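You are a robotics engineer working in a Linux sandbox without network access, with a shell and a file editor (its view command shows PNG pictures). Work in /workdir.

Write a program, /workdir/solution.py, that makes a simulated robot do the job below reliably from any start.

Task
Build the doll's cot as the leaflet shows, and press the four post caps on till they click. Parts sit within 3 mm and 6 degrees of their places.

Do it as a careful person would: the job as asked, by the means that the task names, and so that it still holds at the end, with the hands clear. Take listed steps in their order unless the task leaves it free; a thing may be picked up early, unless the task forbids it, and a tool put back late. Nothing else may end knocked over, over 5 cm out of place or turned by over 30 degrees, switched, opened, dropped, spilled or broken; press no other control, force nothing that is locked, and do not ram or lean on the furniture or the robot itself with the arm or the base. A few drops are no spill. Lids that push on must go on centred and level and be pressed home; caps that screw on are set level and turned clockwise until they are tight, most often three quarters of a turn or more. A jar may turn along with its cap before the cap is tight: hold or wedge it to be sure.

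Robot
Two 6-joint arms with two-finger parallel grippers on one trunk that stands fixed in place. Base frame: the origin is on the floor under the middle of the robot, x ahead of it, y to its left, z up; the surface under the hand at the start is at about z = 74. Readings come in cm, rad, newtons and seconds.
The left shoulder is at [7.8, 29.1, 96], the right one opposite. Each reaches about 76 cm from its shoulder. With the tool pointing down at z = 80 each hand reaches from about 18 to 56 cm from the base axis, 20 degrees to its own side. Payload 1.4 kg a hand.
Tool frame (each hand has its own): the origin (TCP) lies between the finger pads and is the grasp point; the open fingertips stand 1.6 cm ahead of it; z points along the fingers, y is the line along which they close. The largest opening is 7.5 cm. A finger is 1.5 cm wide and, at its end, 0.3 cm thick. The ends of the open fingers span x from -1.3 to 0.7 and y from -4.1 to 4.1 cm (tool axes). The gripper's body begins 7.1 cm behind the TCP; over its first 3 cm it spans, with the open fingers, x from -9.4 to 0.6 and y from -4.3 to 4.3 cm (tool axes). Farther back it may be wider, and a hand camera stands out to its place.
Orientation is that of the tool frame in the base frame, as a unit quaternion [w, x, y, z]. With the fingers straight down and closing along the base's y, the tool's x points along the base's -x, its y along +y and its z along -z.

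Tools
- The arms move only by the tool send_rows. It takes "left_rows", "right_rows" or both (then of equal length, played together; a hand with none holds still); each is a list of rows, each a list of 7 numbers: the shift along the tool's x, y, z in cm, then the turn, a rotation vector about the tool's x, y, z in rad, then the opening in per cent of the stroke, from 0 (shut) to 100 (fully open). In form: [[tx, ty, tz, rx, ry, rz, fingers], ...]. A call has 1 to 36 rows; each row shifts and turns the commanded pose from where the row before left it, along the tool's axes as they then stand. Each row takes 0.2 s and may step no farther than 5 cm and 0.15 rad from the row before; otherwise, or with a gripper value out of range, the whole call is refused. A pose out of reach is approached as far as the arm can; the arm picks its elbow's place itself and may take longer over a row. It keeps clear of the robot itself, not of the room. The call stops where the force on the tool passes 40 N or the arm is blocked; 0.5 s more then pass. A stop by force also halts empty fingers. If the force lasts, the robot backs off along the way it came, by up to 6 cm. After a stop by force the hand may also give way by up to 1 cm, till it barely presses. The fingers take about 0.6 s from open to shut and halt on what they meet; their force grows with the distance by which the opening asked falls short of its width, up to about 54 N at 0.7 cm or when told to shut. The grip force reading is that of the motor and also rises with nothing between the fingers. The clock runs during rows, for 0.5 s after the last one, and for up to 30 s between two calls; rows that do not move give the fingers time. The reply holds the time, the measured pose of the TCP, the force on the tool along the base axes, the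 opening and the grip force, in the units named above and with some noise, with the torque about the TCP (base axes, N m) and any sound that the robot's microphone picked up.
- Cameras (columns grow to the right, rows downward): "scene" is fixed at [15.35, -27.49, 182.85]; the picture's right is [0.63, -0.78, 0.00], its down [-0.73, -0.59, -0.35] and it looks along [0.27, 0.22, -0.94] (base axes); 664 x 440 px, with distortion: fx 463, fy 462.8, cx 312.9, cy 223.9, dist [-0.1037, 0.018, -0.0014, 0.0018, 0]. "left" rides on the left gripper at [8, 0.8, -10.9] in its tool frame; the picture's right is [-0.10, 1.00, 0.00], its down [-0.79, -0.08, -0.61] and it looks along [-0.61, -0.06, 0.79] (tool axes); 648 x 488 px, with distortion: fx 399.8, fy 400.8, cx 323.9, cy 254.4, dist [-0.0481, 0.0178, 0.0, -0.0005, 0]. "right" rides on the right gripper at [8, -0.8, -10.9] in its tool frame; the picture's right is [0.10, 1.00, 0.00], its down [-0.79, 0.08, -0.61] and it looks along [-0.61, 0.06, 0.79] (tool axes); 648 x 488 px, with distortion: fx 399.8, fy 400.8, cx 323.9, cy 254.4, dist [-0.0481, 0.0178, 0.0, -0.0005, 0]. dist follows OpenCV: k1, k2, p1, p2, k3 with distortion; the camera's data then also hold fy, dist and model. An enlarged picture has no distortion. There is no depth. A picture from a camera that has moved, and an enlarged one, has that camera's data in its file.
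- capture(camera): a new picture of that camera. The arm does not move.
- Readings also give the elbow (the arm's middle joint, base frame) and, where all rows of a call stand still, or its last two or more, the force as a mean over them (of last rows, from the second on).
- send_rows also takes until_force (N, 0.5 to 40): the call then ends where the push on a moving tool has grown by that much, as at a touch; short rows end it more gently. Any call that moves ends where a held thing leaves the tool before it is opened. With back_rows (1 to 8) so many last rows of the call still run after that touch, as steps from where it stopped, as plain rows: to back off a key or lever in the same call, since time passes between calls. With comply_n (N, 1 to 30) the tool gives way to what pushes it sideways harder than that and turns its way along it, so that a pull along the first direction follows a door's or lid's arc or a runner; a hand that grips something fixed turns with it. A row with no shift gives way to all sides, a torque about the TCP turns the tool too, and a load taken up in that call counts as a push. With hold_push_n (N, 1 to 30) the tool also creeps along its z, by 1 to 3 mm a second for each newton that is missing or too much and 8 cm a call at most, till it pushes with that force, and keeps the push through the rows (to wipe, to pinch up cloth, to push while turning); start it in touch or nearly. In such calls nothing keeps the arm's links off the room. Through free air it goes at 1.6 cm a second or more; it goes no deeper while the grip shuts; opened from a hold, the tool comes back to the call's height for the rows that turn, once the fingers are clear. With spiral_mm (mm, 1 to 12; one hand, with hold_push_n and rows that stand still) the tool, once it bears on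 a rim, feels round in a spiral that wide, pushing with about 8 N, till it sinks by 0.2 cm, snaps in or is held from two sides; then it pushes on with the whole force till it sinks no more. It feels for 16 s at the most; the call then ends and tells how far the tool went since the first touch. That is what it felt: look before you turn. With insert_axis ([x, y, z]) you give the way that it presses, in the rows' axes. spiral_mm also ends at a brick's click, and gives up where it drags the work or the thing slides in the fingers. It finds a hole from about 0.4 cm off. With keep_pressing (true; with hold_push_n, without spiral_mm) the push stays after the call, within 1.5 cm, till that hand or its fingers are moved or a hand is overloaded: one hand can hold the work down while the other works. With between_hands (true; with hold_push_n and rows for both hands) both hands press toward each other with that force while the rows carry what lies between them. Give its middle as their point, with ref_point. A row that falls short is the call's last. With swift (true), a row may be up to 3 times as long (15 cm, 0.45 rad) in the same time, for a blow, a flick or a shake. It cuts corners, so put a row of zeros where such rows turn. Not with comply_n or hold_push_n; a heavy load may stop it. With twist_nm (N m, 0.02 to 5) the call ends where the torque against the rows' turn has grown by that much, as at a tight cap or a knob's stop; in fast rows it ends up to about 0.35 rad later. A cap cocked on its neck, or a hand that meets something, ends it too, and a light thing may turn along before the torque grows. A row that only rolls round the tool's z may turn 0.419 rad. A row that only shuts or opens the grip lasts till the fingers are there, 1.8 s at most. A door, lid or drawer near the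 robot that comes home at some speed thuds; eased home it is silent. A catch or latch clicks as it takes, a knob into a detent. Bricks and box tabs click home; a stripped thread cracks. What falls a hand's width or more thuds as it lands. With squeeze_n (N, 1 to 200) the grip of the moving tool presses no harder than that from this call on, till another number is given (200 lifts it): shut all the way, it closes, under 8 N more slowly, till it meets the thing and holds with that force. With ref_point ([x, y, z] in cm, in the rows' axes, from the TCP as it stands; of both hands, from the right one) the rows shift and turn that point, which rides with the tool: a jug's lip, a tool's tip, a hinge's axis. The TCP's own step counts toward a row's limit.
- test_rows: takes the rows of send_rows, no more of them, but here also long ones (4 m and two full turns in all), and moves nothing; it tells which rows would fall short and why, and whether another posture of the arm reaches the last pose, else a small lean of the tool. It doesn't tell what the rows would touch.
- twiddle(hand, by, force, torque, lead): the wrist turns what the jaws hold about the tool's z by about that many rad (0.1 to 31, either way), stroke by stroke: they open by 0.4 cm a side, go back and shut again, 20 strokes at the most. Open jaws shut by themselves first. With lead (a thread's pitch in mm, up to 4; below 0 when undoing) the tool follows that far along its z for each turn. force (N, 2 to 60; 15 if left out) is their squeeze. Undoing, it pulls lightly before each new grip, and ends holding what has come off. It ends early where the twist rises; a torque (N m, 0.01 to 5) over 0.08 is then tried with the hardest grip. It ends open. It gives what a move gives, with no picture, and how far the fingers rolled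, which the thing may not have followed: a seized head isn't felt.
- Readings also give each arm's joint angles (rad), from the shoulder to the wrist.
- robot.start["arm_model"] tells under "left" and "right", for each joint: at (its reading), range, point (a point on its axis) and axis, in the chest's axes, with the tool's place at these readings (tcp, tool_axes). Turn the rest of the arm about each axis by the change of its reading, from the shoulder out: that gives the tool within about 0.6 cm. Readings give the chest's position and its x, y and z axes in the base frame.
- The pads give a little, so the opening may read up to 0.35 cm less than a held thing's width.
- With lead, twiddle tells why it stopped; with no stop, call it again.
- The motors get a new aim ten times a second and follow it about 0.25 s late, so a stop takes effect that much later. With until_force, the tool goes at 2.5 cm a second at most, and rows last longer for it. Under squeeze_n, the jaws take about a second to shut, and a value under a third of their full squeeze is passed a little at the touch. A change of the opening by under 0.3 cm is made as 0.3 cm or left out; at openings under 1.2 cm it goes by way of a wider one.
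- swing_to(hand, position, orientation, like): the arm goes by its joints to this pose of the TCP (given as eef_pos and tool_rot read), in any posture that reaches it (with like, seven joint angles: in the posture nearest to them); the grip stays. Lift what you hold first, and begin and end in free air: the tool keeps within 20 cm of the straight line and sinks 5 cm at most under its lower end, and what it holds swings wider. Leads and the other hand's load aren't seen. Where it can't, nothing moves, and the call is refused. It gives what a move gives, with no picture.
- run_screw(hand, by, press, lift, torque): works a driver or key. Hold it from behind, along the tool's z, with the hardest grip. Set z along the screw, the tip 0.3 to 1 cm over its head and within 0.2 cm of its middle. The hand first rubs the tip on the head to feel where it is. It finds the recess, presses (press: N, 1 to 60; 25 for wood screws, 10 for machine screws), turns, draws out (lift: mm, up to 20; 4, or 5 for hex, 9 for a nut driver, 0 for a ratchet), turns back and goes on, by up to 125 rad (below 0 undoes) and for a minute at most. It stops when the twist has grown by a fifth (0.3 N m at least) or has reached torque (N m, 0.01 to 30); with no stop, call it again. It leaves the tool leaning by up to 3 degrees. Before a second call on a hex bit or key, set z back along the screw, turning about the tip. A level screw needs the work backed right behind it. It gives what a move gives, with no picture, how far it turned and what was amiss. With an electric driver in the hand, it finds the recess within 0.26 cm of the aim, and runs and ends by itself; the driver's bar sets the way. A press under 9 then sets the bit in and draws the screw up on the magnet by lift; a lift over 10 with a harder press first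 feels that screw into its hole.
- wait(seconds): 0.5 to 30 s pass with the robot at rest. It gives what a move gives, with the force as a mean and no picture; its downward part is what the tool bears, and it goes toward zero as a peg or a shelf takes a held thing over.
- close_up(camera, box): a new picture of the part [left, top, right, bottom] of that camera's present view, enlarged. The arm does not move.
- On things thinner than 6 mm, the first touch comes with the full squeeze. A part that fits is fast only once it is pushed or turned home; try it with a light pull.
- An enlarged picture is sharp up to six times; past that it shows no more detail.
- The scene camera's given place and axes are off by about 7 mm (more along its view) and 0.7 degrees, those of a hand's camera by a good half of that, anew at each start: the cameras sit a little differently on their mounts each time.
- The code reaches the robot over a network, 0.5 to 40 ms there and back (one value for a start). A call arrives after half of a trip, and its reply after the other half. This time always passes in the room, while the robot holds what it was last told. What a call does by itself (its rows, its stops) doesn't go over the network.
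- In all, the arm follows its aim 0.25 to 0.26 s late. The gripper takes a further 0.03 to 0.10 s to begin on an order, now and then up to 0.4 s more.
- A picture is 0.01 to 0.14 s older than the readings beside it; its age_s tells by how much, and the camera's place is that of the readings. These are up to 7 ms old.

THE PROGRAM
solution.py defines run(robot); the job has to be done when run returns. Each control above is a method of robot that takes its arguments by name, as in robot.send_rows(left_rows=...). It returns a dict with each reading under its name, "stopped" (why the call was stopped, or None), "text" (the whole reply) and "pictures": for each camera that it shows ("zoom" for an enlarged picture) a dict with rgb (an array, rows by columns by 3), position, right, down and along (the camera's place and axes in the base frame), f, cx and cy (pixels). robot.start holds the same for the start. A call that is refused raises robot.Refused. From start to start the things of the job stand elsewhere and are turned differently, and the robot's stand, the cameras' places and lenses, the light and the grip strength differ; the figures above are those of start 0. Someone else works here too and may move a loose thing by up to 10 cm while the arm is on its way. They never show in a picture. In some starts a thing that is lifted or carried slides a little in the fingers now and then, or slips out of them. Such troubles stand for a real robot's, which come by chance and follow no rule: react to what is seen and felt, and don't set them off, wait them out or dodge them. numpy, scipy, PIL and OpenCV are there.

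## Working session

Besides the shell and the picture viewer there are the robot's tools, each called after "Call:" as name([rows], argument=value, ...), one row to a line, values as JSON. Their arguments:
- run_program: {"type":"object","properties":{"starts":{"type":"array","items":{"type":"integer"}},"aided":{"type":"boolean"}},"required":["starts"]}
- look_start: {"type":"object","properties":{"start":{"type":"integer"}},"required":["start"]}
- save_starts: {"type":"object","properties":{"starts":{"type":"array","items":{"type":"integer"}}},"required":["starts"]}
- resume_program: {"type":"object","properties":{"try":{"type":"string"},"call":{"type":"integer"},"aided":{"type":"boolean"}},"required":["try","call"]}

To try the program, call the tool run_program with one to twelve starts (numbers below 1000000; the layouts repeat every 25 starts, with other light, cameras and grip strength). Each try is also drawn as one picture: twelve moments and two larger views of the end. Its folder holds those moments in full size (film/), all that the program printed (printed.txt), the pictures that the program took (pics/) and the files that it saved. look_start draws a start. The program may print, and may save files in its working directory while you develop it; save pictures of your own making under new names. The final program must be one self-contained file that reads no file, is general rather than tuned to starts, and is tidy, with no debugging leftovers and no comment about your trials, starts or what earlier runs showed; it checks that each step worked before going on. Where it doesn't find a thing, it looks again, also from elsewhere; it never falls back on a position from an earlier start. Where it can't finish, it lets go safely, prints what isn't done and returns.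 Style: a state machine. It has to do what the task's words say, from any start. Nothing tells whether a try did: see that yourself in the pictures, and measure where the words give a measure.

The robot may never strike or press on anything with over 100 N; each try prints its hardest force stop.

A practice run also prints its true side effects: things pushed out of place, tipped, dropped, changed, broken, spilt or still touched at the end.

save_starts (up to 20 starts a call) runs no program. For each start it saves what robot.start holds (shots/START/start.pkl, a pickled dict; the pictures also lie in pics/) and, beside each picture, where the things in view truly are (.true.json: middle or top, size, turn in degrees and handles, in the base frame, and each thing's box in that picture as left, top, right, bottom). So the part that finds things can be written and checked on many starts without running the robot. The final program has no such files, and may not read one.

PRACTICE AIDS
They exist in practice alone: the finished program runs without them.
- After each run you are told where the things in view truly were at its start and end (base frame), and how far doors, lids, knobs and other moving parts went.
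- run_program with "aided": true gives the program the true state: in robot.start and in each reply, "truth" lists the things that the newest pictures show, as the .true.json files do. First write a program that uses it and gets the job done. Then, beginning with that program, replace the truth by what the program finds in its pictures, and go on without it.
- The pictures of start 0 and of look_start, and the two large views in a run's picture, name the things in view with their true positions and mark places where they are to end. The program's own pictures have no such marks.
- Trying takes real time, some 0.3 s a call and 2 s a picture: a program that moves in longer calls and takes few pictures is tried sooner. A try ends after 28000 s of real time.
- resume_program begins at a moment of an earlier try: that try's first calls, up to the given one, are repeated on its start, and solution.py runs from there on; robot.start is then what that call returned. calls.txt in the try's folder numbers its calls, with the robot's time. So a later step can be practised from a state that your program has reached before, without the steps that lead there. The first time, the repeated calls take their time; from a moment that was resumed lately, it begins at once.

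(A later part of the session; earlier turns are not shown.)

View /workdir/runs/037_start603/film.png

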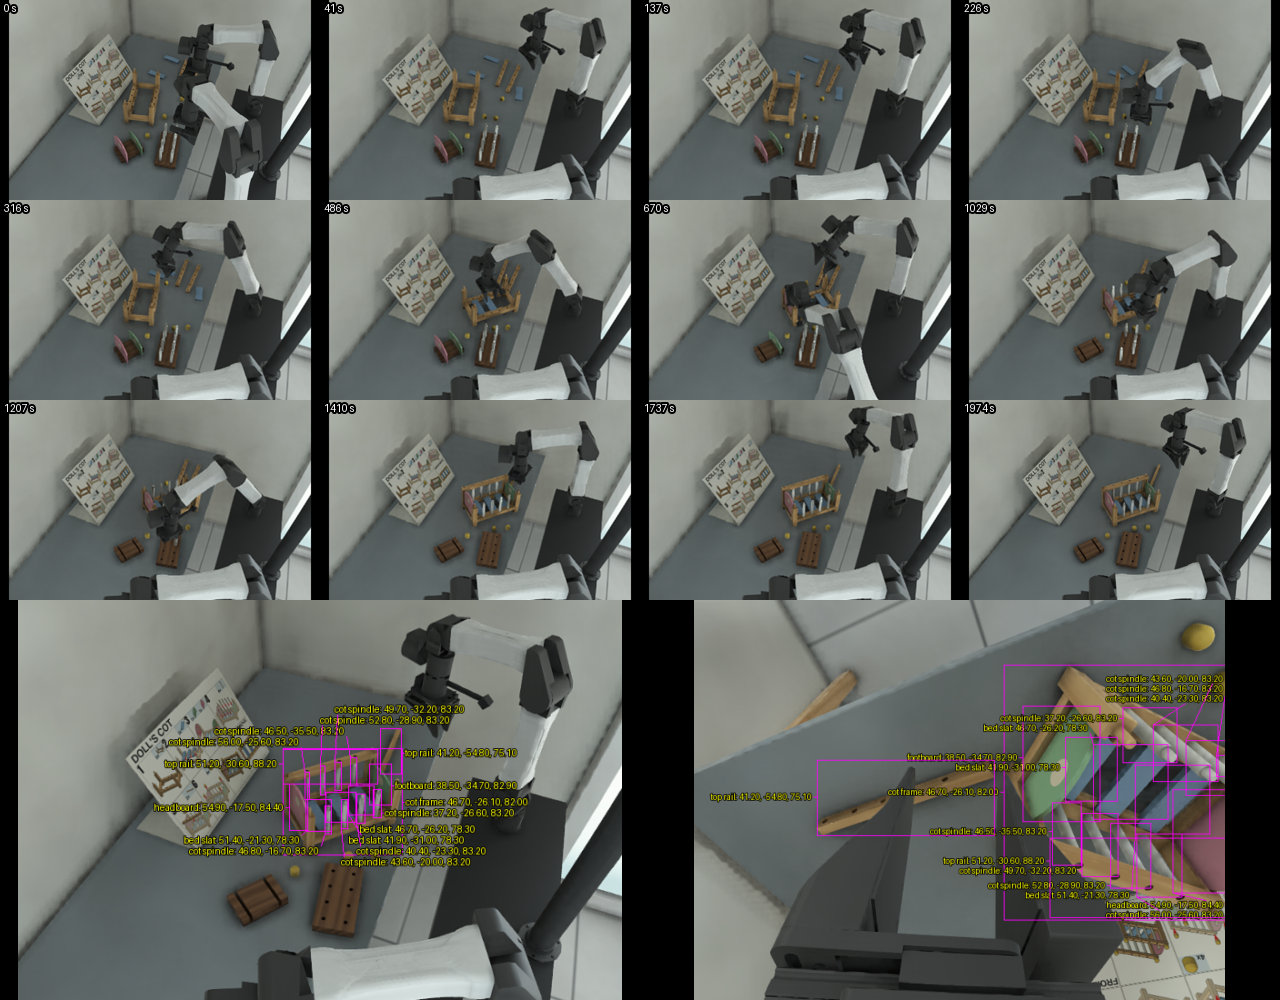

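View /workdir/runs/037_start618/film.png

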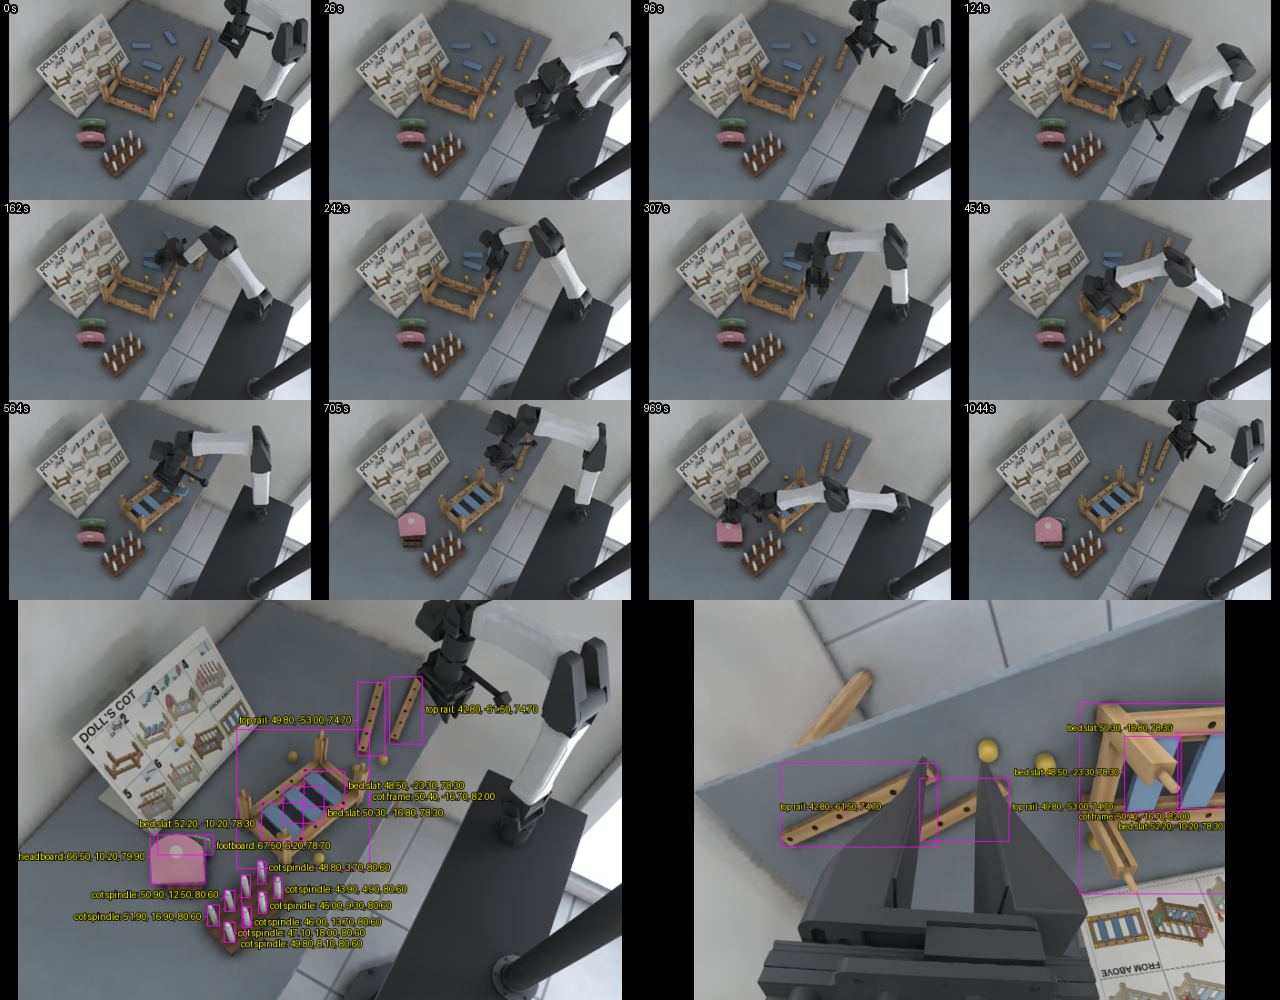

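```bash
cd /workdir; cat src/c_parts.py; sed -n 135,268p src/m_job.py
```

```text
# ---------------------------------------------------------------- the kit

TABLE = 74.0
BOTH = (-1, 1)
POST_X, POST_Y, POST_TOP, PIN_TOP, RAIL_TOP = 11.9, 6.4, 13.5, 16.0, 5.0
HOLES_X = (-6.9, -2.3, 2.3, 6.9)
TENON = 1.2


def block(xs, ys, zs, rounding=0.0):
    """The room that a piece takes: its middle, its half sizes, and a radius round its upright edges."""
    spans = np.array([xs, ys, zs], float)
    return np.r_[spans.mean(1), abs(spans[:, 1] - spans[:, 0]) / 2, rounding]


def column(x, y, zs, radius):
    return block((x, x), (y, y), zs, radius)


class Kind:
    """A sort of thing: how it looks and the room it takes. Its origin is under its middle."""

    def __init__(self, name, material, solids, blocks, symmetry=math.pi):
        self.name, self.material, self.body, self.symmetry = name, material, Body(solids), symmetry
        self.blocks = np.array(blocks)
        self.half = abs(self.body.corners).max(0)[:2]
        self.height = self.body.corners[:, 2].max()


def frame_kind():
    solids, blocks = [], []
    for s in BOTH:
        side, end = ((-10.9, 10.9), (s * 5.3, s * 7.5), (3, RAIL_TOP)), ((s * 10.8, s * 13), (-5.4, 5.4), (3, RAIL_TOP))
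        solids += [box(*side, WOOD), box(*end, WOOD), box((-10.9, 10.9), (s * 4.3, s * 5.3), (3, 3.8), WOOD)]
        blocks += [block(*side), block(*end), block((-10.9, 10.9), (s * 4.3, s * 5.3), (3, 4.5))]
    for sx, sy in itertools.product(BOTH, BOTH):
        x, y, wide = sx * POST_X, sy * POST_Y, (sx * 10.8, sx * 13)
        solids += [box(wide, (sy * 5.3, sy * 7.5), (0, RAIL_TOP), WOOD),
                   box(wide, (sy * 5.83, sy * 7.5), (RAIL_TOP, POST_TOP), WOOD),
                   round_solid(x, y, [(0.4, POST_TOP), (0.4, PIN_TOP - 0.15), (0.25, PIN_TOP)], WOOD)]
        solids += [box((x + k * 0.37, x + k * 1.1), (sy * 5.3, sy * 5.83), (RAIL_TOP, POST_TOP), WOOD) for k in BOTH]
        solids += [box((sx * a, sx * b), (sy * 4.3, sy * 5.3), (3.8, 4.5), WOOD)
                   for a, b in ((1.87, 4.93), (8.67, 10.8))]
        solids += [hole(sx * h, y, RAIL_TOP, 0.4) for h in HOLES_X[2:]]
        blocks += [block(wide, (sy * 5.3, sy * 7.5), (0, POST_TOP)), column(x, y, (POST_TOP, PIN_TOP), 0.4)]
    return Kind("frame", WOOD, solids, blocks)


def board_kind(name, material, side, top):
    def height(y):
        return top - (top - side) * (y / 5.75) ** 2

    outline = [(-5.75, 0), (5.75, 0)] + [(y, height(y)) for y in np.linspace(-5.75, 5.75, 13)]
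    blocks = [block((-0.3, 0.3), (-y, y), (0, height(y - 1.0))) for y in (5.75, 4.4, 2.6)]
    return Kind(name, material, [Solid([(0.3 * s, y, z) for s in BOTH for y, z in outline], material)], blocks)


def plain_kind(name, material, x, y, height, extra=()):
    spans = (-x, x), (-y, y), (0, height)
    return Kind(name, material, [box(*spans, material), *extra], [block(*spans)])


FRAME = frame_kind()
PLOT = plain_kind("plot", WOOD, 13.0, 7.5, PIN_TOP)
SLAT = plain_kind("slat", BLUE, 1.8, 5.2, 1.0)
RAIL = plain_kind("top rail", WOOD, 13.0, 1.1, 1.4, [hole(x, 0, 1.4, 0.42) for x in (-POST_X, *HOLES_X, POST_X)])
HEADBOARD = board_kind("headboard", PINK, 7.85, 10.8)
FOOTBOARD = board_kind("footboard", GREEN, 6.05, 7.85)
SPINDLE = Kind("spindle", WHITE,
               [round_solid(0, 0, profile, WHITE, pitch=0.2) for profile in
                ([(0.25, 0), (0.4, 0.15), (0.4, TENON)], [(0.62, TENON), (0.62, 9.65)],
                 [(0.4, 9.65), (0.4, 10.55), (0.25, 10.7)])],
               [column(0, 0, (0, 10.7), 0.62)], symmetry=0.0)
CAP = Kind("post cap", YELLOW,
           [round_solid(0, 0, [(1.15, 0), (1.15, 1.52), (0.93, 2.09), (0.41, 2.4)], YELLOW, pitch=0.15)],
           [column(0, 0, (0, 2.4), 1.15)], symmetry=0.0)
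STAND = plain_kind("spindle stand", BROWN, 4.69, 8.91, 2.5)
RACK = plain_kind("board rack", BROWN, 6.0, 4.0, 2.6)
SHEET = [apply(turn(y=0.53), (x, y, z)) for x in (0, 0.3) for y in (-21, 21) for z in (0.2, 30)]
LEAFLET = Kind("leaflet", WHITE, [Solid(SHEET, WHITE)],
               [block((0.586 * z - 0.3, 16), (-21, 21), (z, z + 2)) for z in range(0, 26, 2)], symmetry=2 * math.pi)
STAND_PLACES = [shift(x, y, 1.3) for x in (-2.5, 2.5) for y in (-6.75, -2.25, 2.25, 6.75)]
RACK_PLACES = {HEADBOARD: shift(-3.8, 0, 0.8), FOOTBOARD: shift(3.8, 0, 0.8)}

# ---------------------------------------------------------------- the hand

FULL_OPENING = 7.5
MOUNT = {"left": from_vec([8.0, 0.8, -10.9, -0.498, -0.548, 1.604]),
         "right": from_vec([8.0, -0.8, -10.9, -0.532, -0.484, 1.415])}
# Sections of a finger: z, front x, back x, and outer and inner y from the pad's face.
FINGER_SECTIONS = np.array([(1.6, 0.45, -0.34, 0.22, 0.0), (1.5, 0.62, -0.75, 0.265, 0.0),
                            (-1.04, 0.55, -2.82, 0.766, 0.056),
                            (-4.2, 0.62, -5.86, 2.01, 0.31), (-7.1, 0.62, -9.4, 2.4, 0.45)])
# Where the back of a finger juts out beyond those sections.
HEEL = ((-5.6, -4.7), (-6.5, -5.3), (-7.4, -5.8), (-8.3, -6.2))


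def finger_body(side):
    rings = [[(x, side * y, z) for x in (front, back) for y in (outer, inner)]
             for z, front, back, outer, inner in FINGER_SECTIONS]
    return [Solid(rings[i] + rings[i + 1], METAL, drawn=i < 3, pitch=0.12) for i in range(4)]


FINGERS = {side: Body(finger_body(side)) for side in BOTH}
PALM = Body([box((-9.4, 0.6), (-4.3, 4.3), (-10, -6.4), METAL, drawn=False)])


def hand_scene(mount, opening):
    """The fingers and the palm as their own camera sees them."""
    tool = inv(mount)
    return [(FINGERS[side], tool @ shift(y=side * opening / 2)) for side in BOTH] + [(PALM, tool)]


def finger_balls():
    """Balls (x, y, z, radius) that fill the finger on the +y side of a shut hand."""
    balls, z = [], 1.48
    while z > -7:
        front, back, outer, inner = (np.interp(-z, -FINGER_SECTIONS[:, 0], FINGER_SECTIONS[:, k]) for k in range(1, 5))
        radius = (outer - inner) / 2
        pitch = max(0.5, 1.3 * radius)
        balls += [(x, inner + radius, z, radius)
                  for x in np.linspace(front - radius, back + radius, 1 + int((front - back) / pitch))]
        z -= pitch
    return np.array(balls + [(x, 1.45, z, 1.0) for x, z in HEEL])


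FINGER_BALLS = finger_balls()
PALM_BALLS = np.array([(x, y, -7.75, 0.85) for x in np.linspace(-8.6, -0.2, 8) for y in np.linspace(-3.55, 3.55, 6)]
                      + [(-7.9, y, -9.6, 1.6) for y in (-1, 1)]
                      + [(-4.4, 0, z, r) for z, r in ((-9.8, 3.2), (-12, 3.4), (-15, 3.6), (-18, 4.5), (-23, 4.5))]
                      + [(x, 0, -12, 1.3) for x in (0.5, 2.5, 4.5, 6.5)])

MOTOR_BALLS = np.array([(x, 0, 0, 3.3) for x in (5.0, 8.0)])  # along the axis of the wrist's middle joint


def hand_balls(hand, opening):
    finger = FINGER_BALLS + [0, opening / 2, 0, 0]
    return np.vstack([finger, finger * [1, -1, 1, 1], PALM_BALLS, np.r_[apply(MOUNT[hand], (0, 0, -1.2)), 2.1]])


def guarded(balls):
    """The balls of a hand as the robot keeps them clear of its own body: it takes the camera to be smaller."""
    return np.vstack([balls[:-1], balls[-1] - (0, 0, 0, 0.9)])


def skin_balls(kind, place):
    """Points about 1.2 cm apart on the faces of a kind's blocks, as balls."""
    balls = []
    for x, y, z, *half, rounding in kind.blocks:
        half[2] = max(half[2] - rounding, 0.0)
        grid = np.array(list(itertools.product(*(np.linspace(-h, h, 1 + math.ceil(2 * h / 1.2)) for h in half))))
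        skin = grid[(abs(grid) > np.array(half) - 1e-6).any(1)]
        balls.append(np.c_[apply(place, skin + [x, y, z]), np.full(len(skin), rounding)])
    return np.vstack(balls)


# ---------------------------------------------------------------- things and the room between them

TRUNK = Kind("trunk", METAL, [box((-10, 16), (-43.2, 43.2), (5.5, 12), METAL, drawn=False)],
             [block((-10, 8), (-38, 38), (0, 27)), block((0, 17.2), (-44, 44), (5, 12)),
              *(column(6, 30 * s, (0, 27), 9.0) for s in BOTH)])
HAND = Kind("hand", METAL, PALM.solids,
            [block((-0.9 * (2.2 - z), 0.7), (-5, 5), (z, z + 1)) for z in np.arange(-5, 1)]
            + [block((-12, 3), (-8, 8), (-12, -4.5)), column(-4.4, 0, (-30, -12), 7.5),
               block((0, 13), (-5.5, 5.5), (-16.5, -7))])
FOREARM_TUBE = Kind("forearm", METAL, PALM.solids, [column(0, 0, (-6, FOREARM + 6), 8.0)])


class Thing:
    """Something of a kind, placed in the room or on a parent (a thing or a hand). It may be `slack` off its place."""

    def __init__(self, kind, place=None, parent=None, slack=0.0):
        self.kind, self.place, self.parent, self.slack = kind, place, parent, slack

    @property
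    def pose(self):
        return self.place if self.parent is None else self.parent.pose @ self.place

    @property
    def root(self):
        """The thing that it stands on or in, else itself."""
        return self.parent if isinstance(self.parent, Thing) else self


BODY = [Thing(TRUNK, shift(z=TABLE))]


def clearance(poses, balls, things, enough=4.0):
    """For each of some poses, the least gap between the balls that ride with it and the things, up to `enough`."""
    poses = np.reshape(poses, (-1, 4, 4))
    points = (balls[:, :3] @ poses[:, :3, :3].transpose(0, 2, 1) + poses[:, None, :3, 3]).reshape(-1, 3)
    radii, gaps = np.tile(balls[:, 3], len(poses)), np.full(len(points), float(enough))
    for thing in things:
        T, blocks = thing.pose, thing.kind.blocks
        outer = blocks[:, 3:6] + blocks[:, 6:] * [1, 1, 0]
        low, high = (blocks[:, :3] - outer).min(0), (blocks[:, :3] + outer).max(0)
        middle, half = apply(T, (low + high) / 2), abs(T[:3, :3]) @ (high - low) / 2
        near = np.flatnonzero(abs(points[:, 0] - middle[0]) - radii < half[0] + enough)
        for axis in (1, 2):
            near = near[abs(points[near, axis] - middle[axis]) - radii[near] < half[axis] + enough]
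        if len(near):
            local = (points[near] - T[:3, 3]) @ T[:3, :3]
            for piece in blocks:
                x, y, z = (abs(local - piece[:3]) - piece[3:6]).T
                side = np.hypot(np.maximum(x, 0), np.maximum(y, 0)) + np.minimum(np.maximum(x, y), 0) - piece[6]
                gap = np.hypot(np.maximum(side, 0), np.maximum(z, 0)) + np.minimum(np.maximum(side, z), 0)
                gaps[near] = np.minimum(gaps[near], gap - radii[near] - thing.slack)
    return gaps.reshape(len(poses), len(balls)).min(1)


def motor_clearance(hand, poses, things, enough=4.0):
    """For poses of the tool, the gap between the kit and the motor that stands out from the wrist."""
    points, axes, _ = chain(hand, inverse(hand, np.reshape(poses, (-1, 4, 4))))
    wrists = np.tile(np.eye(4), (len(points), 1, 1))
    wrists[:, :3, 3], wrists[:, :3, 0] = points[:, 4], -SIDE[hand] * axes[:, 4]
    return clearance(wrists, MOTOR_BALLS, [thing for thing in things if thing.kind.material != METAL], enough)


def height_over_table(poses, balls):
    poses = np.reshape(poses, (-1, 4, 4))
    return (poses[:, 2, :3] @ balls[:, :3].T + poses[:, 2, 3:] - balls[:, 3]).min(1) - TABLE
                return
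            near = thing.pose @ inv(was) @ near

    def approach(self):
        """Goes to the thing and looks at it on the way and from close by."""
        errand = self.errand
        arm, thing, was = errand.arm, errand.thing, (errand.thing.pose, self.frame.pose)

        def moved_meanwhile():
            return differs(was[0], thing.pose, 1.5, 0.2) or differs(was[1], self.frame.pose, 1.0, 0.1)

        self.mover.rest(self.mover.other(arm))
        self.mover.rise(arm)
        arm.set_opening(errand.width + 2 * errand.spare)
        self.seek(arm, thing, thing.pose @ errand.grasp)
        if not moved_meanwhile():
            self.mover.go(arm, lifted(thing.pose @ errand.grasp, errand.lift))
            if (not self.sighted(self.sight.look(arm), thing, wide=False)
                    and in_view(arm.hand, arm.pose, apply(thing.pose, (0, 0, thing.kind.height / 2)))):
                self.seek(arm, thing, arm.pose)
        dbg("change", to_vec(inv(was[0]) @ thing.pose))
        return self.choose if moved_meanwhile() else self.drag if isinstance(errand, Drag) else self.grip

    def descend(self, goal):
        """Comes straight down to just above a pose; sideways errors are put right before the fingertips can drag."""
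        arm, lift = self.errand.arm, self.errand.lift
        if differs(arm.pose, lifted(goal, lift), 2.0, 0.2):
            self.mover.go(arm, lifted(goal, lift))
        arm.glide(lifted(goal, lift - 1.0))
        arm.settle(lifted(goal, lift - 1.0), within=0.25, tries=2)
        arm.glide(lifted(goal, 0.7), speed=0.9)
        dbg("descent", arm.miss(lifted(goal, 0.7), (0, 0, 0), 6))
        if differs(arm.pose, lifted(goal, 0.4), 1.4, 0.15):
            raise Trouble(f"the hand is held up over the {self.errand.thing.kind.name}")
        arm.settle(lifted(goal, 0.6), within=0.35, tries=2)

    def shut(self, errand, goal, spread):
        """Shuts the fingers on the thing, and from then on knows it as held."""
        arm, thing = errand.arm, errand.thing
        arm.settle(goal, within=0.12, tries=3)
        arm.settle(goal, within=0.25, tries=3)
        dbg("grasp miss", arm.miss(goal, (0, 0, 0), 6))
        if differs(arm.pose, goal, 0.42, 0.1):
            raise Trouble(f"the hand is held up at the {thing.kind.name}")
        arm.set_opening(errand.width + 0.3)
        arm.set_opening(0)
        dbg("opening", arm.opening, errand.width)
        if not -0.45 < arm.opening - errand.width < 0.3:
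            raise Trouble(f"the fingers missed the {thing.kind.name}")
        thing.place, thing.parent = from_vec(to_vec(inv(arm.pose) @ goal) * [1, 0, 1, 0, 1, 0]) @ inv(errand.grasp), arm
        self.calibration.put_held(thing.place, spread)
        self.planner.filled = {slot: part for slot, part in self.planner.filled.items() if part is not thing}

    def grip(self):
        errand = self.errand
        arm, goal = errand.arm, errand.thing.pose @ errand.grasp
        self.descend(goal)
        self.shut(errand, goal, IN_HAND)
        if errand.thing is self.frame:
            arm.effort = np.array([0, 0, FRAME_WEIGHT]), apply(self.frame.place, (0, 0, 5))
        arm.glide(lifted(arm.pose, errand.hoist), free=False)
        self.draw_out(arm, 0.3)
        return self.onward()

    def draw_out(self, arm, gap):
        """Lifts a hand till it and its load are clear of what they were in."""
        for _ in range(5):
            if gaps(arm.hand, arm.pose, self.mover.balls(arm), self.sight.known(but=self.mover.load(arm)))[0] < gap:
                arm.glide(lifted(arm.pose, 2.5), free=False)

    def drag(self):
        """Hooks the shut fingers over the far edge of a flat part and draws it along."""
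        errand = self.errand
        arm, part, start = errand.arm, errand.thing, errand.thing.pose @ errand.grasp
        self.descend(start)
        arm.effort = np.array([0, 0, -DRAG_PUSH]), FINGERTIPS.mean(0)
        arm.glide(start, free=False)
        touched = arm.pose
        dbg("touch", arm.miss(start, (0, 0, 1.6), 6), arm.reading("ft_force"))
        arm.glide(errand.target @ errand.grasp, speed=0.8, free=False)
        dbg("drawn", arm.miss(errand.target @ errand.grasp, (0, 0, 1.6), 6), arm.reading("ft_force"))
        part.place = moved(part.place, (arm.pose - touched)[:3, 3] * [1, 1, 0])
        arm.relax()
        arm.glide(raised(arm.pose, errand.lift), free=False)
        self.seek(arm, part, arm.pose)
        dbg("dragged", to_vec(inv(errand.target) @ part.pose))
        return self.choose

    def let_go(self, arm, thing, place, parent=None):
        arm.relax()
        arm.set_opening(arm.opening + 2 * RELEASE + 0.1)
        thing.place, thing.parent = place, parent

    def set_down(self):
        """Lays a part, or stands the frame, on the table."""
        errand = self.errand
        arm, thing = errand.arm, errand.thing
        above = lifted(errand.target @ inv(thing.place), errand.hoist)
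        if thing is self.frame:
            arm.glide(above, speed=1.0, free=False)
        else:
            self.mover.travel(arm, above)
            self.sight.sight_held(self.sight.look(arm), thing)
        arm.glide(lifted(errand.target @ inv(thing.place), 0.5), speed=1.0, free=False)
        arm.effort = NO_FORCE
        arm.glide(raised(errand.target, -0.15) @ inv(thing.place), free=False)
        self.let_go(arm, thing, flat(*thing.pose[:2, 3], TABLE, yaw_of(thing.pose)))
        if thing is self.frame:
            self.calibration.put_frame(thing.place, FRAME_MOVED / 4)
        arm.glide(lifted(arm.pose, errand.lift))
        self.seek(arm, thing, arm.pose)
        dbg("set down", to_vec(inv(errand.target) @ thing.pose))
        return self.choose

    def hand_over(self):
        """The other hand takes the board over in the air."""
        giver, board, sequel = self.errand.arm, self.errand.thing, self.errand.sequel
        taker = sequel.arm
        self.mover.rest(taker)
        self.mover.travel(giver, self.errand.target @ inv(board.place))
        taker.set_opening(4.0)
        goal = board.pose @ sequel.grasp
        self.mover.go(taker, goal @ shift(z=-BACK_OFF))
        try:
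            taker.glide(goal, speed=1.0)
            self.shut(sequel, goal, SLID * 0.6)
            self.errand = sequel
        finally:
            spare = self.mover.other(board.parent)
            spare.set_opening(4.0)
            spare.glide(spare.pose @ shift(z=-BACK_OFF))
        self.mover.rest(giver)
        return self.carry
```

```bash
cd /workdir; for f in runs/03[0-6]_start*/log.txt; do grep -H -E "LOST" $f; done | cut -c1-140; sed -n 216,298p src/j_planner.py; sed -n 327,390p src/j_planner.py
```

```text
runs/030_start130/log.txt:[894 p216 75s] LOST top rail [ 41.087 -66.163  86.649]
runs/030_start130/log.txt:[928 p224 79s] LOST top rail [ 28.957 -56.428  89.187]
runs/031_start221/log.txt:[839 p185 121s] LOST top rail [ 45.609 -58.164  88.417]
runs/032_start305/log.txt:[66 p21 47s] LOST slat [ 56.858 -57.662  91.145]
runs/032_start308/log.txt:[946 p205 86s] LOST top rail [ 21.497 -47.417  90.373]
runs/033_start405/log.txt:[66 p21 36s] LOST slat [ 58.742 -58.485  86.887]
runs/033_start406/log.txt:[199 p44 83s] LOST frame [ 39.959 -11.558  80.955]
runs/033_start418/log.txt:[966 p189 131s] LOST top rail [ 41.17  -60.821  77.657]
runs/035_start501/log.txt:[350 p76 67s] LOST headboard [54.057 16.825 78.287]
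    def relay(self, part, step=None, slot=None, shunned=()):
        """Lays a part down nearby; for a slot, so that a hand can take it from there when its turn comes."""
        kind, grasps, things, arms = part.kind, GRASPS[part.kind], self.standing(but=part), list(self.arms.values())
        site = self.frame.pose if self.site is None else self.site
        spots, gap = self.free_places(kind, 3.0, skin_balls(kind, np.eye(4)),
                                      [*things, *shunned, Thing(PLOT, site), Thing(PLOT, self.frame.pose)])
        takings = [self.takings(arm, part, things) for arm in arms]
        poses = spots[:, None, None] @ grasps.poses
        reach = np.stack([reach_costs(arm, poses, grasps.heights).min(2) for arm in arms], 1) + grasps.costs
        distances = np.linalg.norm(spots[:, :3, 3] - part.pose[:3, 3], axis=1)
        costs = (reach + np.min(takings, 2)).min((1, 2)) + 0.05 * distances + 6 / gap
        if slot:
            fits = self.fits(kind, site, step, slot, but=part)
            costs += (reach + fits).min((1, 2))
        for k in np.argsort(costs)[:min(40, np.isfinite(costs).sum())]:
            errand = cheapest(Errand(arm, part, taking, grasp_costs(arm, kind, spots[k], things), spots[k])
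                              for arm, taking in zip(arms, takings))
            if errand and (not slot or (self.supply(Thing(kind, spots[k]), self.later(site, step, part))[0]
                                        + fits).min() < RELAY_COST):
                return errand
        return None

    def drag(self, part, things):
        """Draws a flat part to where it can be taken, or at least nearer."""
        if part.kind not in HOOKS:
            return None
        hooks, skin, drags = HOOKS[part.kind], skin_balls(part.kind, np.eye(4)), []
        poses, least = part.pose @ hooks.poses, min(clearance(part.pose, skin, things)[0] - 0.1, 0.8)

        def hook_costs(arm, by, wanted):
            costs = np.where(wanted < HOPELESS, reach_costs(arm, moved(poses, by), (0, Drag.lift)), np.inf)
            return costs + gap_costs(arm.hand, moved(poses, by), (0, Drag.lift), np.zeros(len(poses)), things,
                                     np.isfinite(costs))

        def pulled(arm, costs, by):
            """The cheapest hook for a pull with room for the hand all along the way."""
            costs = (costs + 0.2 * hook_costs(arm, by, hook_costs(arm, by / 2, costs)))[:, 0]
            for k in np.argsort(costs)[:min(30, np.isfinite(costs).sum())]:
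                way = [moved(poses[k, 0], share * by) for share in np.linspace(0, 1, 2 + int(2 * norm(by)))]
                if clearance(way, hand_balls(arm.hand, 0), things).min() > 0.4:
                    return Drag(arm, part, hooks.poses[k, 0], moved(part.pose, by), costs[k])
            return None

        for arm in self.arms.values():
            first, pulls = self.varied(0.5 * hook_costs(arm, (0, 0, 0), 0.0)) + 3 * poses[..., 2, 2], []
            if not np.isfinite(first).any():
                continue
            for swerve, length in itertools.product(np.linspace(-1.6, 1.6, 13), (4, 7, 10, 14, 19, 25)):
                by = -apply(turn(z=azimuth(arm.hand, part.pose[:3, 3]) + swerve), (length, 0, 0))
                way = unit(by) @ part.pose[:3, :3]
                facing, lever = hooks.normals @ way, abs(np.cross(hooks.spots, way)[:, 2])
                costs = first + np.where(facing < -0.6, 3 * facing + 0.4 * lever, np.inf)[:, None]
                if (np.isfinite(costs).any() and self.on_table(part.kind, moved(part.pose, by)[None])[0]
                        and clearance([moved(part.pose, share * by) for share in np.linspace(0, 1, length)],
                                      skin, things).min() > least):
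                    taking = min(grasp_costs(other, part.kind, moved(part.pose, by), things).min()
                                 for other in self.arms.values())
                    far = norm((part.pose[:3, 3] - shoulder(arm.hand))[:2]) > 32
                    taking = min(taking, AWKWARD if far and length * math.cos(swerve) > 3 else np.inf)
                    pulls.append((2 * taking + 0.2 * length + 0.5 * abs(swerve) + costs, by))
            pulls.sort(key=lambda pull: pull[0].min())
            drags += itertools.islice(filter(None, (pulled(arm, *pull) for pull in pulls)), 5)
        return cheapest(drags)

    def gettable(self, part, things):
        return self.takeable(part, things) or self.drag(part, things) is not None

    def making_room(self, part):
        """Lays aside a loose part that keeps the hands from another one and would not be gone in time."""
        loose = [other for other in self.left_over(step_of(part), part) if other.kind in LOOSE and other.parent is None]
        rest, blockers = [thing for thing in self.standing(part) if thing not in loose], []
        if not self.gettable(part, rest):
            return None
        for other in sorted(loose, key=lambda other: -norm((other.pose - part.pose)[:3, 3])):
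            (rest if self.gettable(part, rest + [other]) else blockers).append(other)
        drag = blockers and self.drag(part, rest)
        way = [Thing(part.kind, place, slack=6) for place in (part.pose, drag.target if drag else part.pose)]
        for other in blockers:
            errand = self.relay(other, shunned=[Thing(other.kind, other.pose, slack=6), *way])
            if errand and self.gettable(part, rest + [Thing(other.kind, errand.target, slack=0.5)]):
                return errand
        return None

    def insertion(self, part, slot):
        things = self.standing(but=part)
        strays = [thing for thing in things if thing is not self.frame and thing not in self.filled.values()]
        if clearance([raised(self.frame.pose @ slot.place, height) for height in slot.heights],
                     skin_balls(part.kind, np.eye(4)), strays).min() < 0:
            return None
        errand = cheapest(Errand(arm, part, self.takings(arm, part, things),
                                 self.puttings(arm, part.kind, self.frame.pose, slot, things), slot.place, slot)
                          for arm in self.arms.values())
        if part.kind in BOARDS and (errand is None or errand.cost > PASSING_COST):
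            return cheapest([errand] + [self.handover(arm, part, slot) for arm in self.arms.values()])
        return errand

    def preparation(self):
        """The next errand that has to come before the building, if there is one."""
        self.note_ground()
        for part in self.stranded():
            errand = self.drag(part, self.standing(part)) or self.making_room(part)
            if errand:
                return errand
        if self.weighed is None or differs(self.weighed, self.frame.pose, 1.5, 0.15):
            self.site, self.weighed = self.better_site(), self.frame.pose
        site = self.frame.pose if self.site is None else self.site
        blocking = [] if self.site is None else self.in_the_way(site)
        for step in self.open_steps():
            if step[0].kinds[0] in LOOSE:
                for slot, part, cost, direct in self.pairings(site, step):
                    if part in blocking or not direct and cost < HOPELESS:
                        errand = self.relay(part, step, slot) or part in blocking and self.relay(part)
                        if errand:
                            return errand
        return None if self.site is None else self.frame_errand(site)

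    def moving_on(self, slot, part):
        """A spindle gets to the other hand by way of a hole that can be filled again."""
        return cheapest(self.insertion(placed, slot) for hole, placed in self.filled.items()
                        if placed.kind is SPINDLE and self.insertion(part, hole))

    def next_insertion(self, held):
        """Far slots are filled first, as parts in the near ones could bar the way."""
        step = self.open_steps()[0]
        pairs = [(slot, part) for slot, part, *_ in self.pairings(self.frame.pose, step)]
        pairs.sort(key=lambda pair: -apply(self.frame.pose, pair[0].place[:3, 3])[0])
        for slot, part in pairs + list(itertools.product(self.open_slots(step), self.spare(step))):
            if held in (None, part):
                errand = self.insertion(part, slot) or part.kind is SPINDLE and not held and self.moving_on(slot, part)
                if errand:
                    return errand
        return None

    def reconsider(self):
        """The frame's site is to be weighed anew, and now and then the parts that are due are to be looked for anew."""
        self.weighed = None
        for part in self.spare(self.open_steps()[0]):
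            if part.parent is None and self.setbacks % 3 == 2:
                part.place = None

    def next_errand(self, held):
        if held is self.frame:
            return None
        if held:
            fitting = held in self.spare(self.open_steps()[0]) and not (held.kind in LOOSE and self.setbacks % 3 == 2)
            return fitting and self.next_insertion(held) or held.kind in LOOSE and self.relay(held) or None
        return self.preparation() or self.next_insertion(None)
```

```bash
cd /workdir; cat src/g_sight.py
```

```text
# ---------------------------------------------------------------- finding things

# How freely things are fitted: shifts in cm and turns in rad, in the room's axes or, in a hand, the tool's.
ON_TABLE = np.array([1.0, 1.0, 0.25, 0.006, 0.006, 0.1])
IN_PLACE = np.array([0.05, 0.05, 0.4, 0.03, 0.03, 0.01])
ASKEW = np.array([0.3, 0.3, 0.6, 0.1, 0.1, 0.05])
IN_HAND = np.array([0.12, 0.06, 0.12, 0.012, 0.01, 0.012])
SLID = np.array([0.6, 0.06, 0.6, 0.012, 0.12, 0.012])
FRAME_MOVED, FRAME_NUDGED = np.array([3.0, 3.0, 0.2]), np.array([0.1, 0.1, 0.008])
FRAME_FLOOR, FINGER_FLOOR = (0.02, 0.001, 0.0), (0.03, 0.01, 0.002)
HELD_FLOOR, WATCHED_FLOOR = (0.02, 0.003, 0.0), (0.03, 0.004, 0.1)


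def nudged(T, x):
    """The pose shifted along, and turned about, the room's axes."""
    return shift(*(T[:3, 3] + x[:3])) @ turn(*x[3:]) @ pose(T[:3, :3])


class View:
    """A picture from a hand's camera, with the readings of that moment."""

    def __init__(self, calibration, hand, q, opening, picture):
        self.calibration, self.hand, self.q, self.opening, self.picture = calibration, hand, q, opening, picture

    @property
    def camera(self):
        return self.calibration.camera(self.hand, self.q)

    def fingers(self):
        return hand_scene(self.calibration.mount(self.hand), self.opening)

    def scene(self, things):
        back = inv(self.camera)
        return [(thing.kind.body, back @ thing.pose) for thing in things] + self.fingers()

    def ground(self, rays, height):
        """Where rays of the camera meet a level plane, and how far off that is."""
        camera = self.camera
        rays = rays @ camera[:3, :3].T
        distance = (height - camera[2, 3]) / np.minimum(rays[..., 2], -0.05)
        return camera[:3, 3] + rays * distance[..., None], distance


class Sight:
    """The kit's things and where the pictures show them. A thing whose root has no place is not found yet."""

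    def __init__(self, link, calibration):
        self.link, self.calibration, self.greys = link, calibration, {hand: [] for hand in SIDE}
        self.frame, self.leaflet, stand, rack = Thing(FRAME), Thing(LEAFLET), Thing(STAND), Thing(RACK)
        self.kit = [self.frame, self.leaflet,
                    *(Thing(kind) for kind in [RAIL] * 2 + [SLAT] * 3 + [CAP] * 4), stand, rack]
        self.kit += [Thing(SPINDLE, place, stand) for place in STAND_PLACES]
        self.kit += [Thing(kind, place, rack) for kind, place in RACK_PLACES.items()]
        self.nests = [(thing.kind, thing.parent, thing.place) for thing in self.kit if thing.parent]
        self.nests += [(kind, self.frame, slot.place) for slot in SLOTS for kind in slot.kinds if kind not in LOOSE]

    def known(self, but=()):
        return [thing for thing in self.kit if thing.root.place is not None and thing not in but]

    def missing(self):
        return [thing for thing in self.kit if thing.place is None]

    def group(self, root):
        return [root] + [thing for thing in self.kit if thing.parent is root]

    def look(self, arm):
        greys = self.greys[arm.hand]
        picture = Picture(self.link.robot.capture(camera=arm.hand)["pictures"][arm.hand])
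        if len(greys) < 7:
            greys.append(picture.grey)
        picture.grey = np.median(greys, axis=0)
        return View(self.calibration, arm.hand, arm.q, arm.opening, picture)

    # ---- the camera's seat on the hand

    def learn_mount(self, views):
        """Finds the open fingers in the mean of some views, where all else is blurred."""
        hand, calibration, picture = views[0].hand, self.calibration, copy.copy(views[0].picture)
        picture.rgb, picture.masks = np.mean([view.picture.rgb for view in views], axis=0), {}
        for view in views:
            view.picture.grey = picture.grey = views[-1].picture.grey
        tool = inv(calibration.mount(hand))

        def scene_at(T):
            return hand_scene(inv(T), views[0].opening)

        scene = scene_at(tool)
        outlines = [Outline(picture, scene, i) for i in range(2)]
        points = np.vstack([apply(scene[o.index][1], o.points) for o in outlines])[::2]
        across = np.vstack([o.across for o in outlines])[::2].astype(np.float32)
        shifts = np.array(list(itertools.product(*[np.arange(-0.8, 0.81, 0.06)] * 2, np.arange(-1.05, 1.1, 0.15))))
        pixels, dark = picture.project(points + shifts[:, None]).astype(np.float32), picture.mask(METAL, 1)
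        inner, outer = (cv2.remap(dark, pixels + d * across, None, cv2.INTER_LINEAR) for d in (-2, 2))
        first = shift(*shifts[np.tanh(2 * (inner - outer)).mean(1).argmax()]) @ tool
        fit = calibration.fit(picture, lambda x: inv(calibration.mount(hand, x)), scene_at, FINGER_FLOOR,
                              (5, 3, 2), first, 2)
        if not fit.good(100, 0.4, 0.1):
            raise Trouble(f"the {hand} camera does not show its fingers")
        calibration.learn(fit)

    # ---- the frame

    def fit_frame(self, view, first):
        calibration, others = self.calibration, self.known(but=[self.frame])
        rails = [thing for thing in others if thing.kind is RAIL and thing.parent is self.frame]
        others = rails + [thing for thing in others if thing not in rails]
        held = view.scene([thing for thing in others if isinstance(thing.parent, Arm)])
        around = [(thing.kind.body, inv(self.frame.pose) @ thing.pose)
                  for thing in others if not isinstance(thing.parent, Arm)]
        return calibration.fit(view.picture,
                               lambda x: inv(calibration.camera(view.hand, view.q, x)) @ calibration.frame(x),
                               lambda T: [(FRAME.body, T)] + [(body, T @ place) for body, place in around] + held,
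                               FRAME_FLOOR, (10, 6, 3, 2), first, 1 + len(rails))

    def frame_guesses(self, view, wide):
        """Poses of the frame before the camera, the likeliest first, and whether the frame would have moved."""
        if self.frame.place is not None:
            yield None, False
            scene = view.scene([self.frame] + self.known(but=[self.frame]))
            first = slide(view.picture, scene, rolls=np.linspace(-0.08, 0.08, 5))[0] @ scene[0][1]
            yield first, False
            yield first, True
        if wide:
            for T in self.guesses(view, self.frame):
                scene = [(FRAME.body, inv(view.camera) @ T)] + view.fingers()
                yield slide(view.picture, scene, 20, np.linspace(-0.1, 0.1, 7))[0] @ scene[0][1], True

    def sight_frame(self, view, wide=False):
        """Finds the frame in a view and learns from it. Returns the fit, or None."""
        calibration, was = self.calibration, self.frame.place
        calibration.renew_play(view.hand, view.q)
        before = calibration.x.copy(), calibration.P.copy()
        for first, anew in self.frame_guesses(view, wide):
            if anew:
                T = view.camera @ first
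                if was is not None and abs(wrap(yaw_of(T) - yaw_of(was))) > math.pi / 2:
                    first, T = first @ turn(z=math.pi), T @ turn(z=math.pi)
                calibration.put_frame(T, FRAME_MOVED)
                self.frame.place = calibration.frame()
            fit = self.fit_frame(view, first)
            if fit.good(200 if anew else 50, 0.55 if anew else 0.5 + 10 / (fit.count + 1)) and norm(fit.x) < 6:
                calibration.learn(fit)
                self.frame.place = calibration.frame()
                return fit
            (calibration.x, calibration.P), self.frame.place = (v.copy() for v in before), was
        return None

    # ---- loose things

    def seeds(self, view, root):
        """Places on the table where a view shows the thing's colour and nothing known accounts for it."""
        kind, picture = root.kind, view.picture
        if kind is LEAFLET:
            return [self.frame.pose[:2, 3] + [behind, 0] for behind in (16, 26, 36)], 10.0
        free = ~picture.cover(view.scene(self.known(but=self.group(root))), 4)
        v, u = np.nonzero((picture.mask(kind.material, 4)[:free.shape[0], :free.shape[1]] > 0.6) & free)
        level = TABLE + min(kind.height / 2, 5)
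        points, distance = view.ground(picture.rays(4 * np.c_[u, v] + 1.5), level)
        area = (4 / picture.f[0]) ** 2 * distance ** 3 / (view.camera[2, 3] - level)
        cell, seeds = max(3.0, 0.6 * kind.half.max()), []
        cells = np.floor(points[:, :2] / cell)
        for one in np.unique(cells[(distance < 85) & (points[:, 0] > 8)], axis=0):
            inside = (cells == one).all(1)
            if area[inside].sum() > min(0.5 * kind.half.prod(), 0.12 * cell ** 2):
                seeds.append((area[inside].sum(), points[inside, :2].mean(0)))
        return [seed for _, seed in sorted(seeds, key=lambda s: -s[0])[:24]], cell

    def guesses(self, view, root):
        """Poses at which the thing's outline lies on its colours, best first."""
        members = [(thing.kind.body, np.eye(4) if thing is root else thing.place) for thing in self.group(root)]
        members, back, fingers = members[:1] if root is self.frame else members, inv(view.camera), view.fingers()
        kind, middle = root.kind, np.array([0, 0, min(root.kind.height / 2, 5)])
        period = 2 * math.pi if kind is RACK else kind.symmetry
        pitch = min(1.7 / kind.half.max(), 0.3)
        yaws = np.linspace(-0.3, 0.3, 9) if kind is LEAFLET else np.arange(0, period + 0.01, pitch)

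        def slid(T, reach):
            was = apply(back @ T, middle)
            M, score = slide(view.picture, [(body, back @ T @ place) for body, place in members] + fingers,
                             view.picture.f[0] * reach / norm(was), shrink=4, tracked=len(members))
            return score, flat(*view.ground(unit(apply(M, was)), TABLE + middle[2])[0][:2], TABLE, yaw_of(T))

        seeds, reach = self.seeds(view, root)
        found = []
        for seed in seeds:
            T = max((slid(flat(*seed, TABLE, yaw), reach) for yaw in yaws), key=lambda guess: guess[0])[1]
            closer = [slid(T @ turn(z=d), 2.0) for d in (-0.08, -0.04, 0, 0.04, 0.08)]
            found.append(max(closer, key=lambda guess: guess[0]))
        return [T for score, T in sorted(found, key=lambda guess: -guess[0])[:4] if score > 0.2]

    def fit_loose(self, view, root, reaches=(10, 6, 3, 2)):
        """Fits a thing on the table, with all that stands in it."""
        group, back, start = self.group(root), inv(view.camera), root.pose
        members = [(thing.kind.body, inv(start) @ thing.pose) for thing in group]
        start, rest = flat(*start[:2, 3], TABLE, yaw_of(start)), view.scene(self.known(but=group) + BODY)

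        def scene_of(x):
            T = back @ nudged(start, x)
            return [(body, T @ place) for body, place in members] + rest

        fit = Fit(view.picture, scene_of, ON_TABLE, reaches, len(members))
        fit.pose = nudged(start, fit.x)
        return fit

    def agreement(self, views, root):
        """The share of the thing's outline that all the views confirm."""
        group = self.group(root)
        scenes = [(view.picture, view.scene(group + self.known(but=group) + BODY)) for view in views]
        outlines = [Outline(picture, scene, i, most=100).search(3) for picture, scene in scenes
                    for i in range(len(group))]
        return joined(outlines, "coloured").sum() / ((~joined(outlines, "faint")).sum() + 10)

    def plausible(self, root):
        """Whether a thing can be where it seems: near the robot, and not inside another thing."""
        waist = skin_balls(root.kind, np.eye(4)) * [1, 1, 0, 0] + [0, 0, min(root.kind.height / 2, 1.2), 0]
        return root.kind is LEAFLET or (min(norm((root.pose[:3, 3] - shoulder(hand))[:2]) for hand in SIDE) < 85
                                        and clearance(root.pose, waist, self.known(but=self.group(root)))[0] > -0.35)

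    def find(self, root, views):
        """Searches the views for a thing that has no place."""
        if root.kind is SPINDLE or root.kind in BOARDS:
            return any(self.find_nested(root, view) for view in views)
        for view in views:
            for T in self.guesses(view, root):
                root.place = T
                fit = self.fit_loose(view, root)
                root.place = fit.pose
                if (fit.good(30, 0.35 if root.kind is LEAFLET else 0.6) and self.plausible(root)
                        and self.agreement(views, root) > 0.45):
                    return fit
            root.place = None
        return None

    def find_nested(self, part, view):
        """Searches the empty slots and holes for a board or spindle that may have dropped into one."""
        for kind, holder, place in self.nests:
            if kind is part.kind and holder.place is not None and all(
                    norm((holder.pose @ place - other.pose)[:2, 3]) > 1.5 for other in self.group(holder)[1:]):
                part.place, part.parent = place, holder
                if self.fit_placed(view, part, askew=True).good(50, 0.85, 0.15):
                    return True
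                part.place, part.parent = None, None
        return False

    def sight_loose(self, view, root, wide=True):
        """Finds a thing on the table anew, where it was or, if `wide`, elsewhere in the view."""
        was, group = root.place, self.group(root)
        scene = view.scene(group + self.known(but=group) + BODY)
        for reach in (0, 50)[:1 + wide]:
            if reach:
                middle = apply(slide(view.picture, scene, reach, tracked=len(group))[0] @ scene[0][1],
                               (0, 0, root.kind.height / 2))
                root.place = flat(*view.ground(unit(middle), TABLE + root.kind.height / 2)[0][:2], TABLE, yaw_of(was))
            fit = self.fit_loose(view, root, (16, 10, 6, 3, 2))
            if fit.good(30, 0.6, 0.3):
                root.place = fit.pose
                return fit
        root.place = None
        return wide and self.find(root, [view])

    def nearest_first(self, views, point):
        """The views that have a point well inside their picture."""
        seen = [(apply(inv(view.camera), point), view) for view in views]
        return [view for at, view in sorted(seen, key=lambda s: norm(s[0]))
                if at[2] > 5 and view.picture.inside(view.picture.project(at), 25)]

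    def fit_leaflet(self, views):
        """The lines printed on the leaflet can pass for its edges, so it is also tried farther to each side."""
        leaflet, was = self.leaflet, self.leaflet.place
        options = [(self.agreement(views, leaflet), was)]
        for aside in np.linspace(-16, 16, 17):
            for view in self.nearest_first(views, apply(was, (5, aside, 8)))[:4]:
                leaflet.place = was @ shift(y=aside)
                leaflet.place = self.fit_loose(view, leaflet, (24, 16, 10, 6, 3, 2)).pose
                options.append((self.agreement(views, leaflet), leaflet.place))
        leaflet.place = max(options, key=lambda option: option[0])[1]

    def take_stock(self, views):
        """Finds what has no place yet, and places the rest anew. Tells whether the frame is among them."""
        if self.frame.place is None:
            views = sorted(views, key=lambda view: -view.picture.mask(WOOD, 4).sum())
            first = next((view for view in views if self.sight_frame(view, wide=True)), None)
            if first is None:
                return False
            for view in sorted(views, key=lambda view: view.hand != first.hand):
                if view is not first:
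                    self.sight_frame(view)
        for root in self.kit[1:]:
            if root.parent is None and (root.place is not None or self.find(root, views)):
                for view in self.nearest_first(views, apply(root.pose, (0, 0, root.kind.height / 2)))[:4]:
                    fit = self.fit_loose(view, root)
                    if fit.good(30, 0.6, 0.4):
                        root.place = fit.pose
                        break
        if self.leaflet.place is not None:
            self.fit_leaflet(views)
        return True

    # ---- parts in a hand or in the frame

    def fit_placed(self, view, part, askew=False):
        """Fits a part in the frame: about where it should be, or `askew` from several heights."""
        back, rest, fits = inv(view.camera), view.scene(self.known(but=[part])), []
        for height in (0, 0.6, 1.2, 2.4) if askew else (0,):
            start = raised(part.pose, height)
            fits.append(Fit(view.picture, lambda x: [(part.kind.body, back @ nudged(start, x))] + rest,
                            *((ASKEW, (16, 10, 6, 3, 2)) if askew else (IN_PLACE, (8, 4, 2)))))
            fits[-1].pose = nudged(start, fits[-1].x)
        return max(fits, key=lambda fit: fit.hits)

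    def sight_held(self, view, part):
        """Finds how a part lies between the fingers, also after it has slid. Returns the fit, or None."""
        calibration, arm, rest = self.calibration, part.parent, view.scene(self.known(but=[part]))
        calibration.renew_play(arm.hand, arm.q)
        before, floor = calibration.P, HELD_FLOOR if view.hand == arm.hand else WATCHED_FLOOR

        def seen_at(x):
            camera = calibration.camera(view.hand, view.q, x)
            return inv(camera) @ calibration.tool(arm.hand, arm.q, x) @ calibration.held(x)

        def fitted(spread, reaches, first=None):
            calibration.P = before.copy()
            calibration.doubt(calibration.HELD, spread)
            return calibration.fit(view.picture, seen_at, lambda T: [(part.kind.body, T)] + rest, floor, reaches,
                                   first), calibration.P

        fit, doubted = fitted(IN_HAND / 5, (8, 4, 2))
        if not fit.good(25, 0.75, 0.4) or norm(fit.x) > 3:
            now = seen_at(calibration.x)
            tries = [((12, 6, 3, 2), now, 1.18), ((30, 18, 10, 6, 3, 2), now, 1.18)]
            tries += [((16, 10, 6, 3, 2), now @ shift(z=-sunk), 1.18) for sunk in (1.0, 2.0) if part.kind in BOARDS]
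            if differs(calibration.held(), calibration.gripped, 0.2, 0.015):
                tries.append(((8, 4, 2), now @ inv(calibration.held()) @ calibration.gripped, 1.08))
            for reaches, first, better in tries:
                slid = fitted(SLID, reaches, first)
                if slid[0].hits > better * fit.hits + 3 * (norm(slid[0].x) - norm(fit.x)):
                    fit, doubted = slid
        # In the hand's shadow a spindle does not look white.
        shaded = part.kind is SPINDLE and fit.count >= 25 and fit.share > 0.75
        if not (shaded or fit.good(25, 0.5, 0.0)):
            calibration.P = before
            return None
        calibration.P = doubted
        calibration.learn(fit)
        part.place = calibration.held()
        return fit
```

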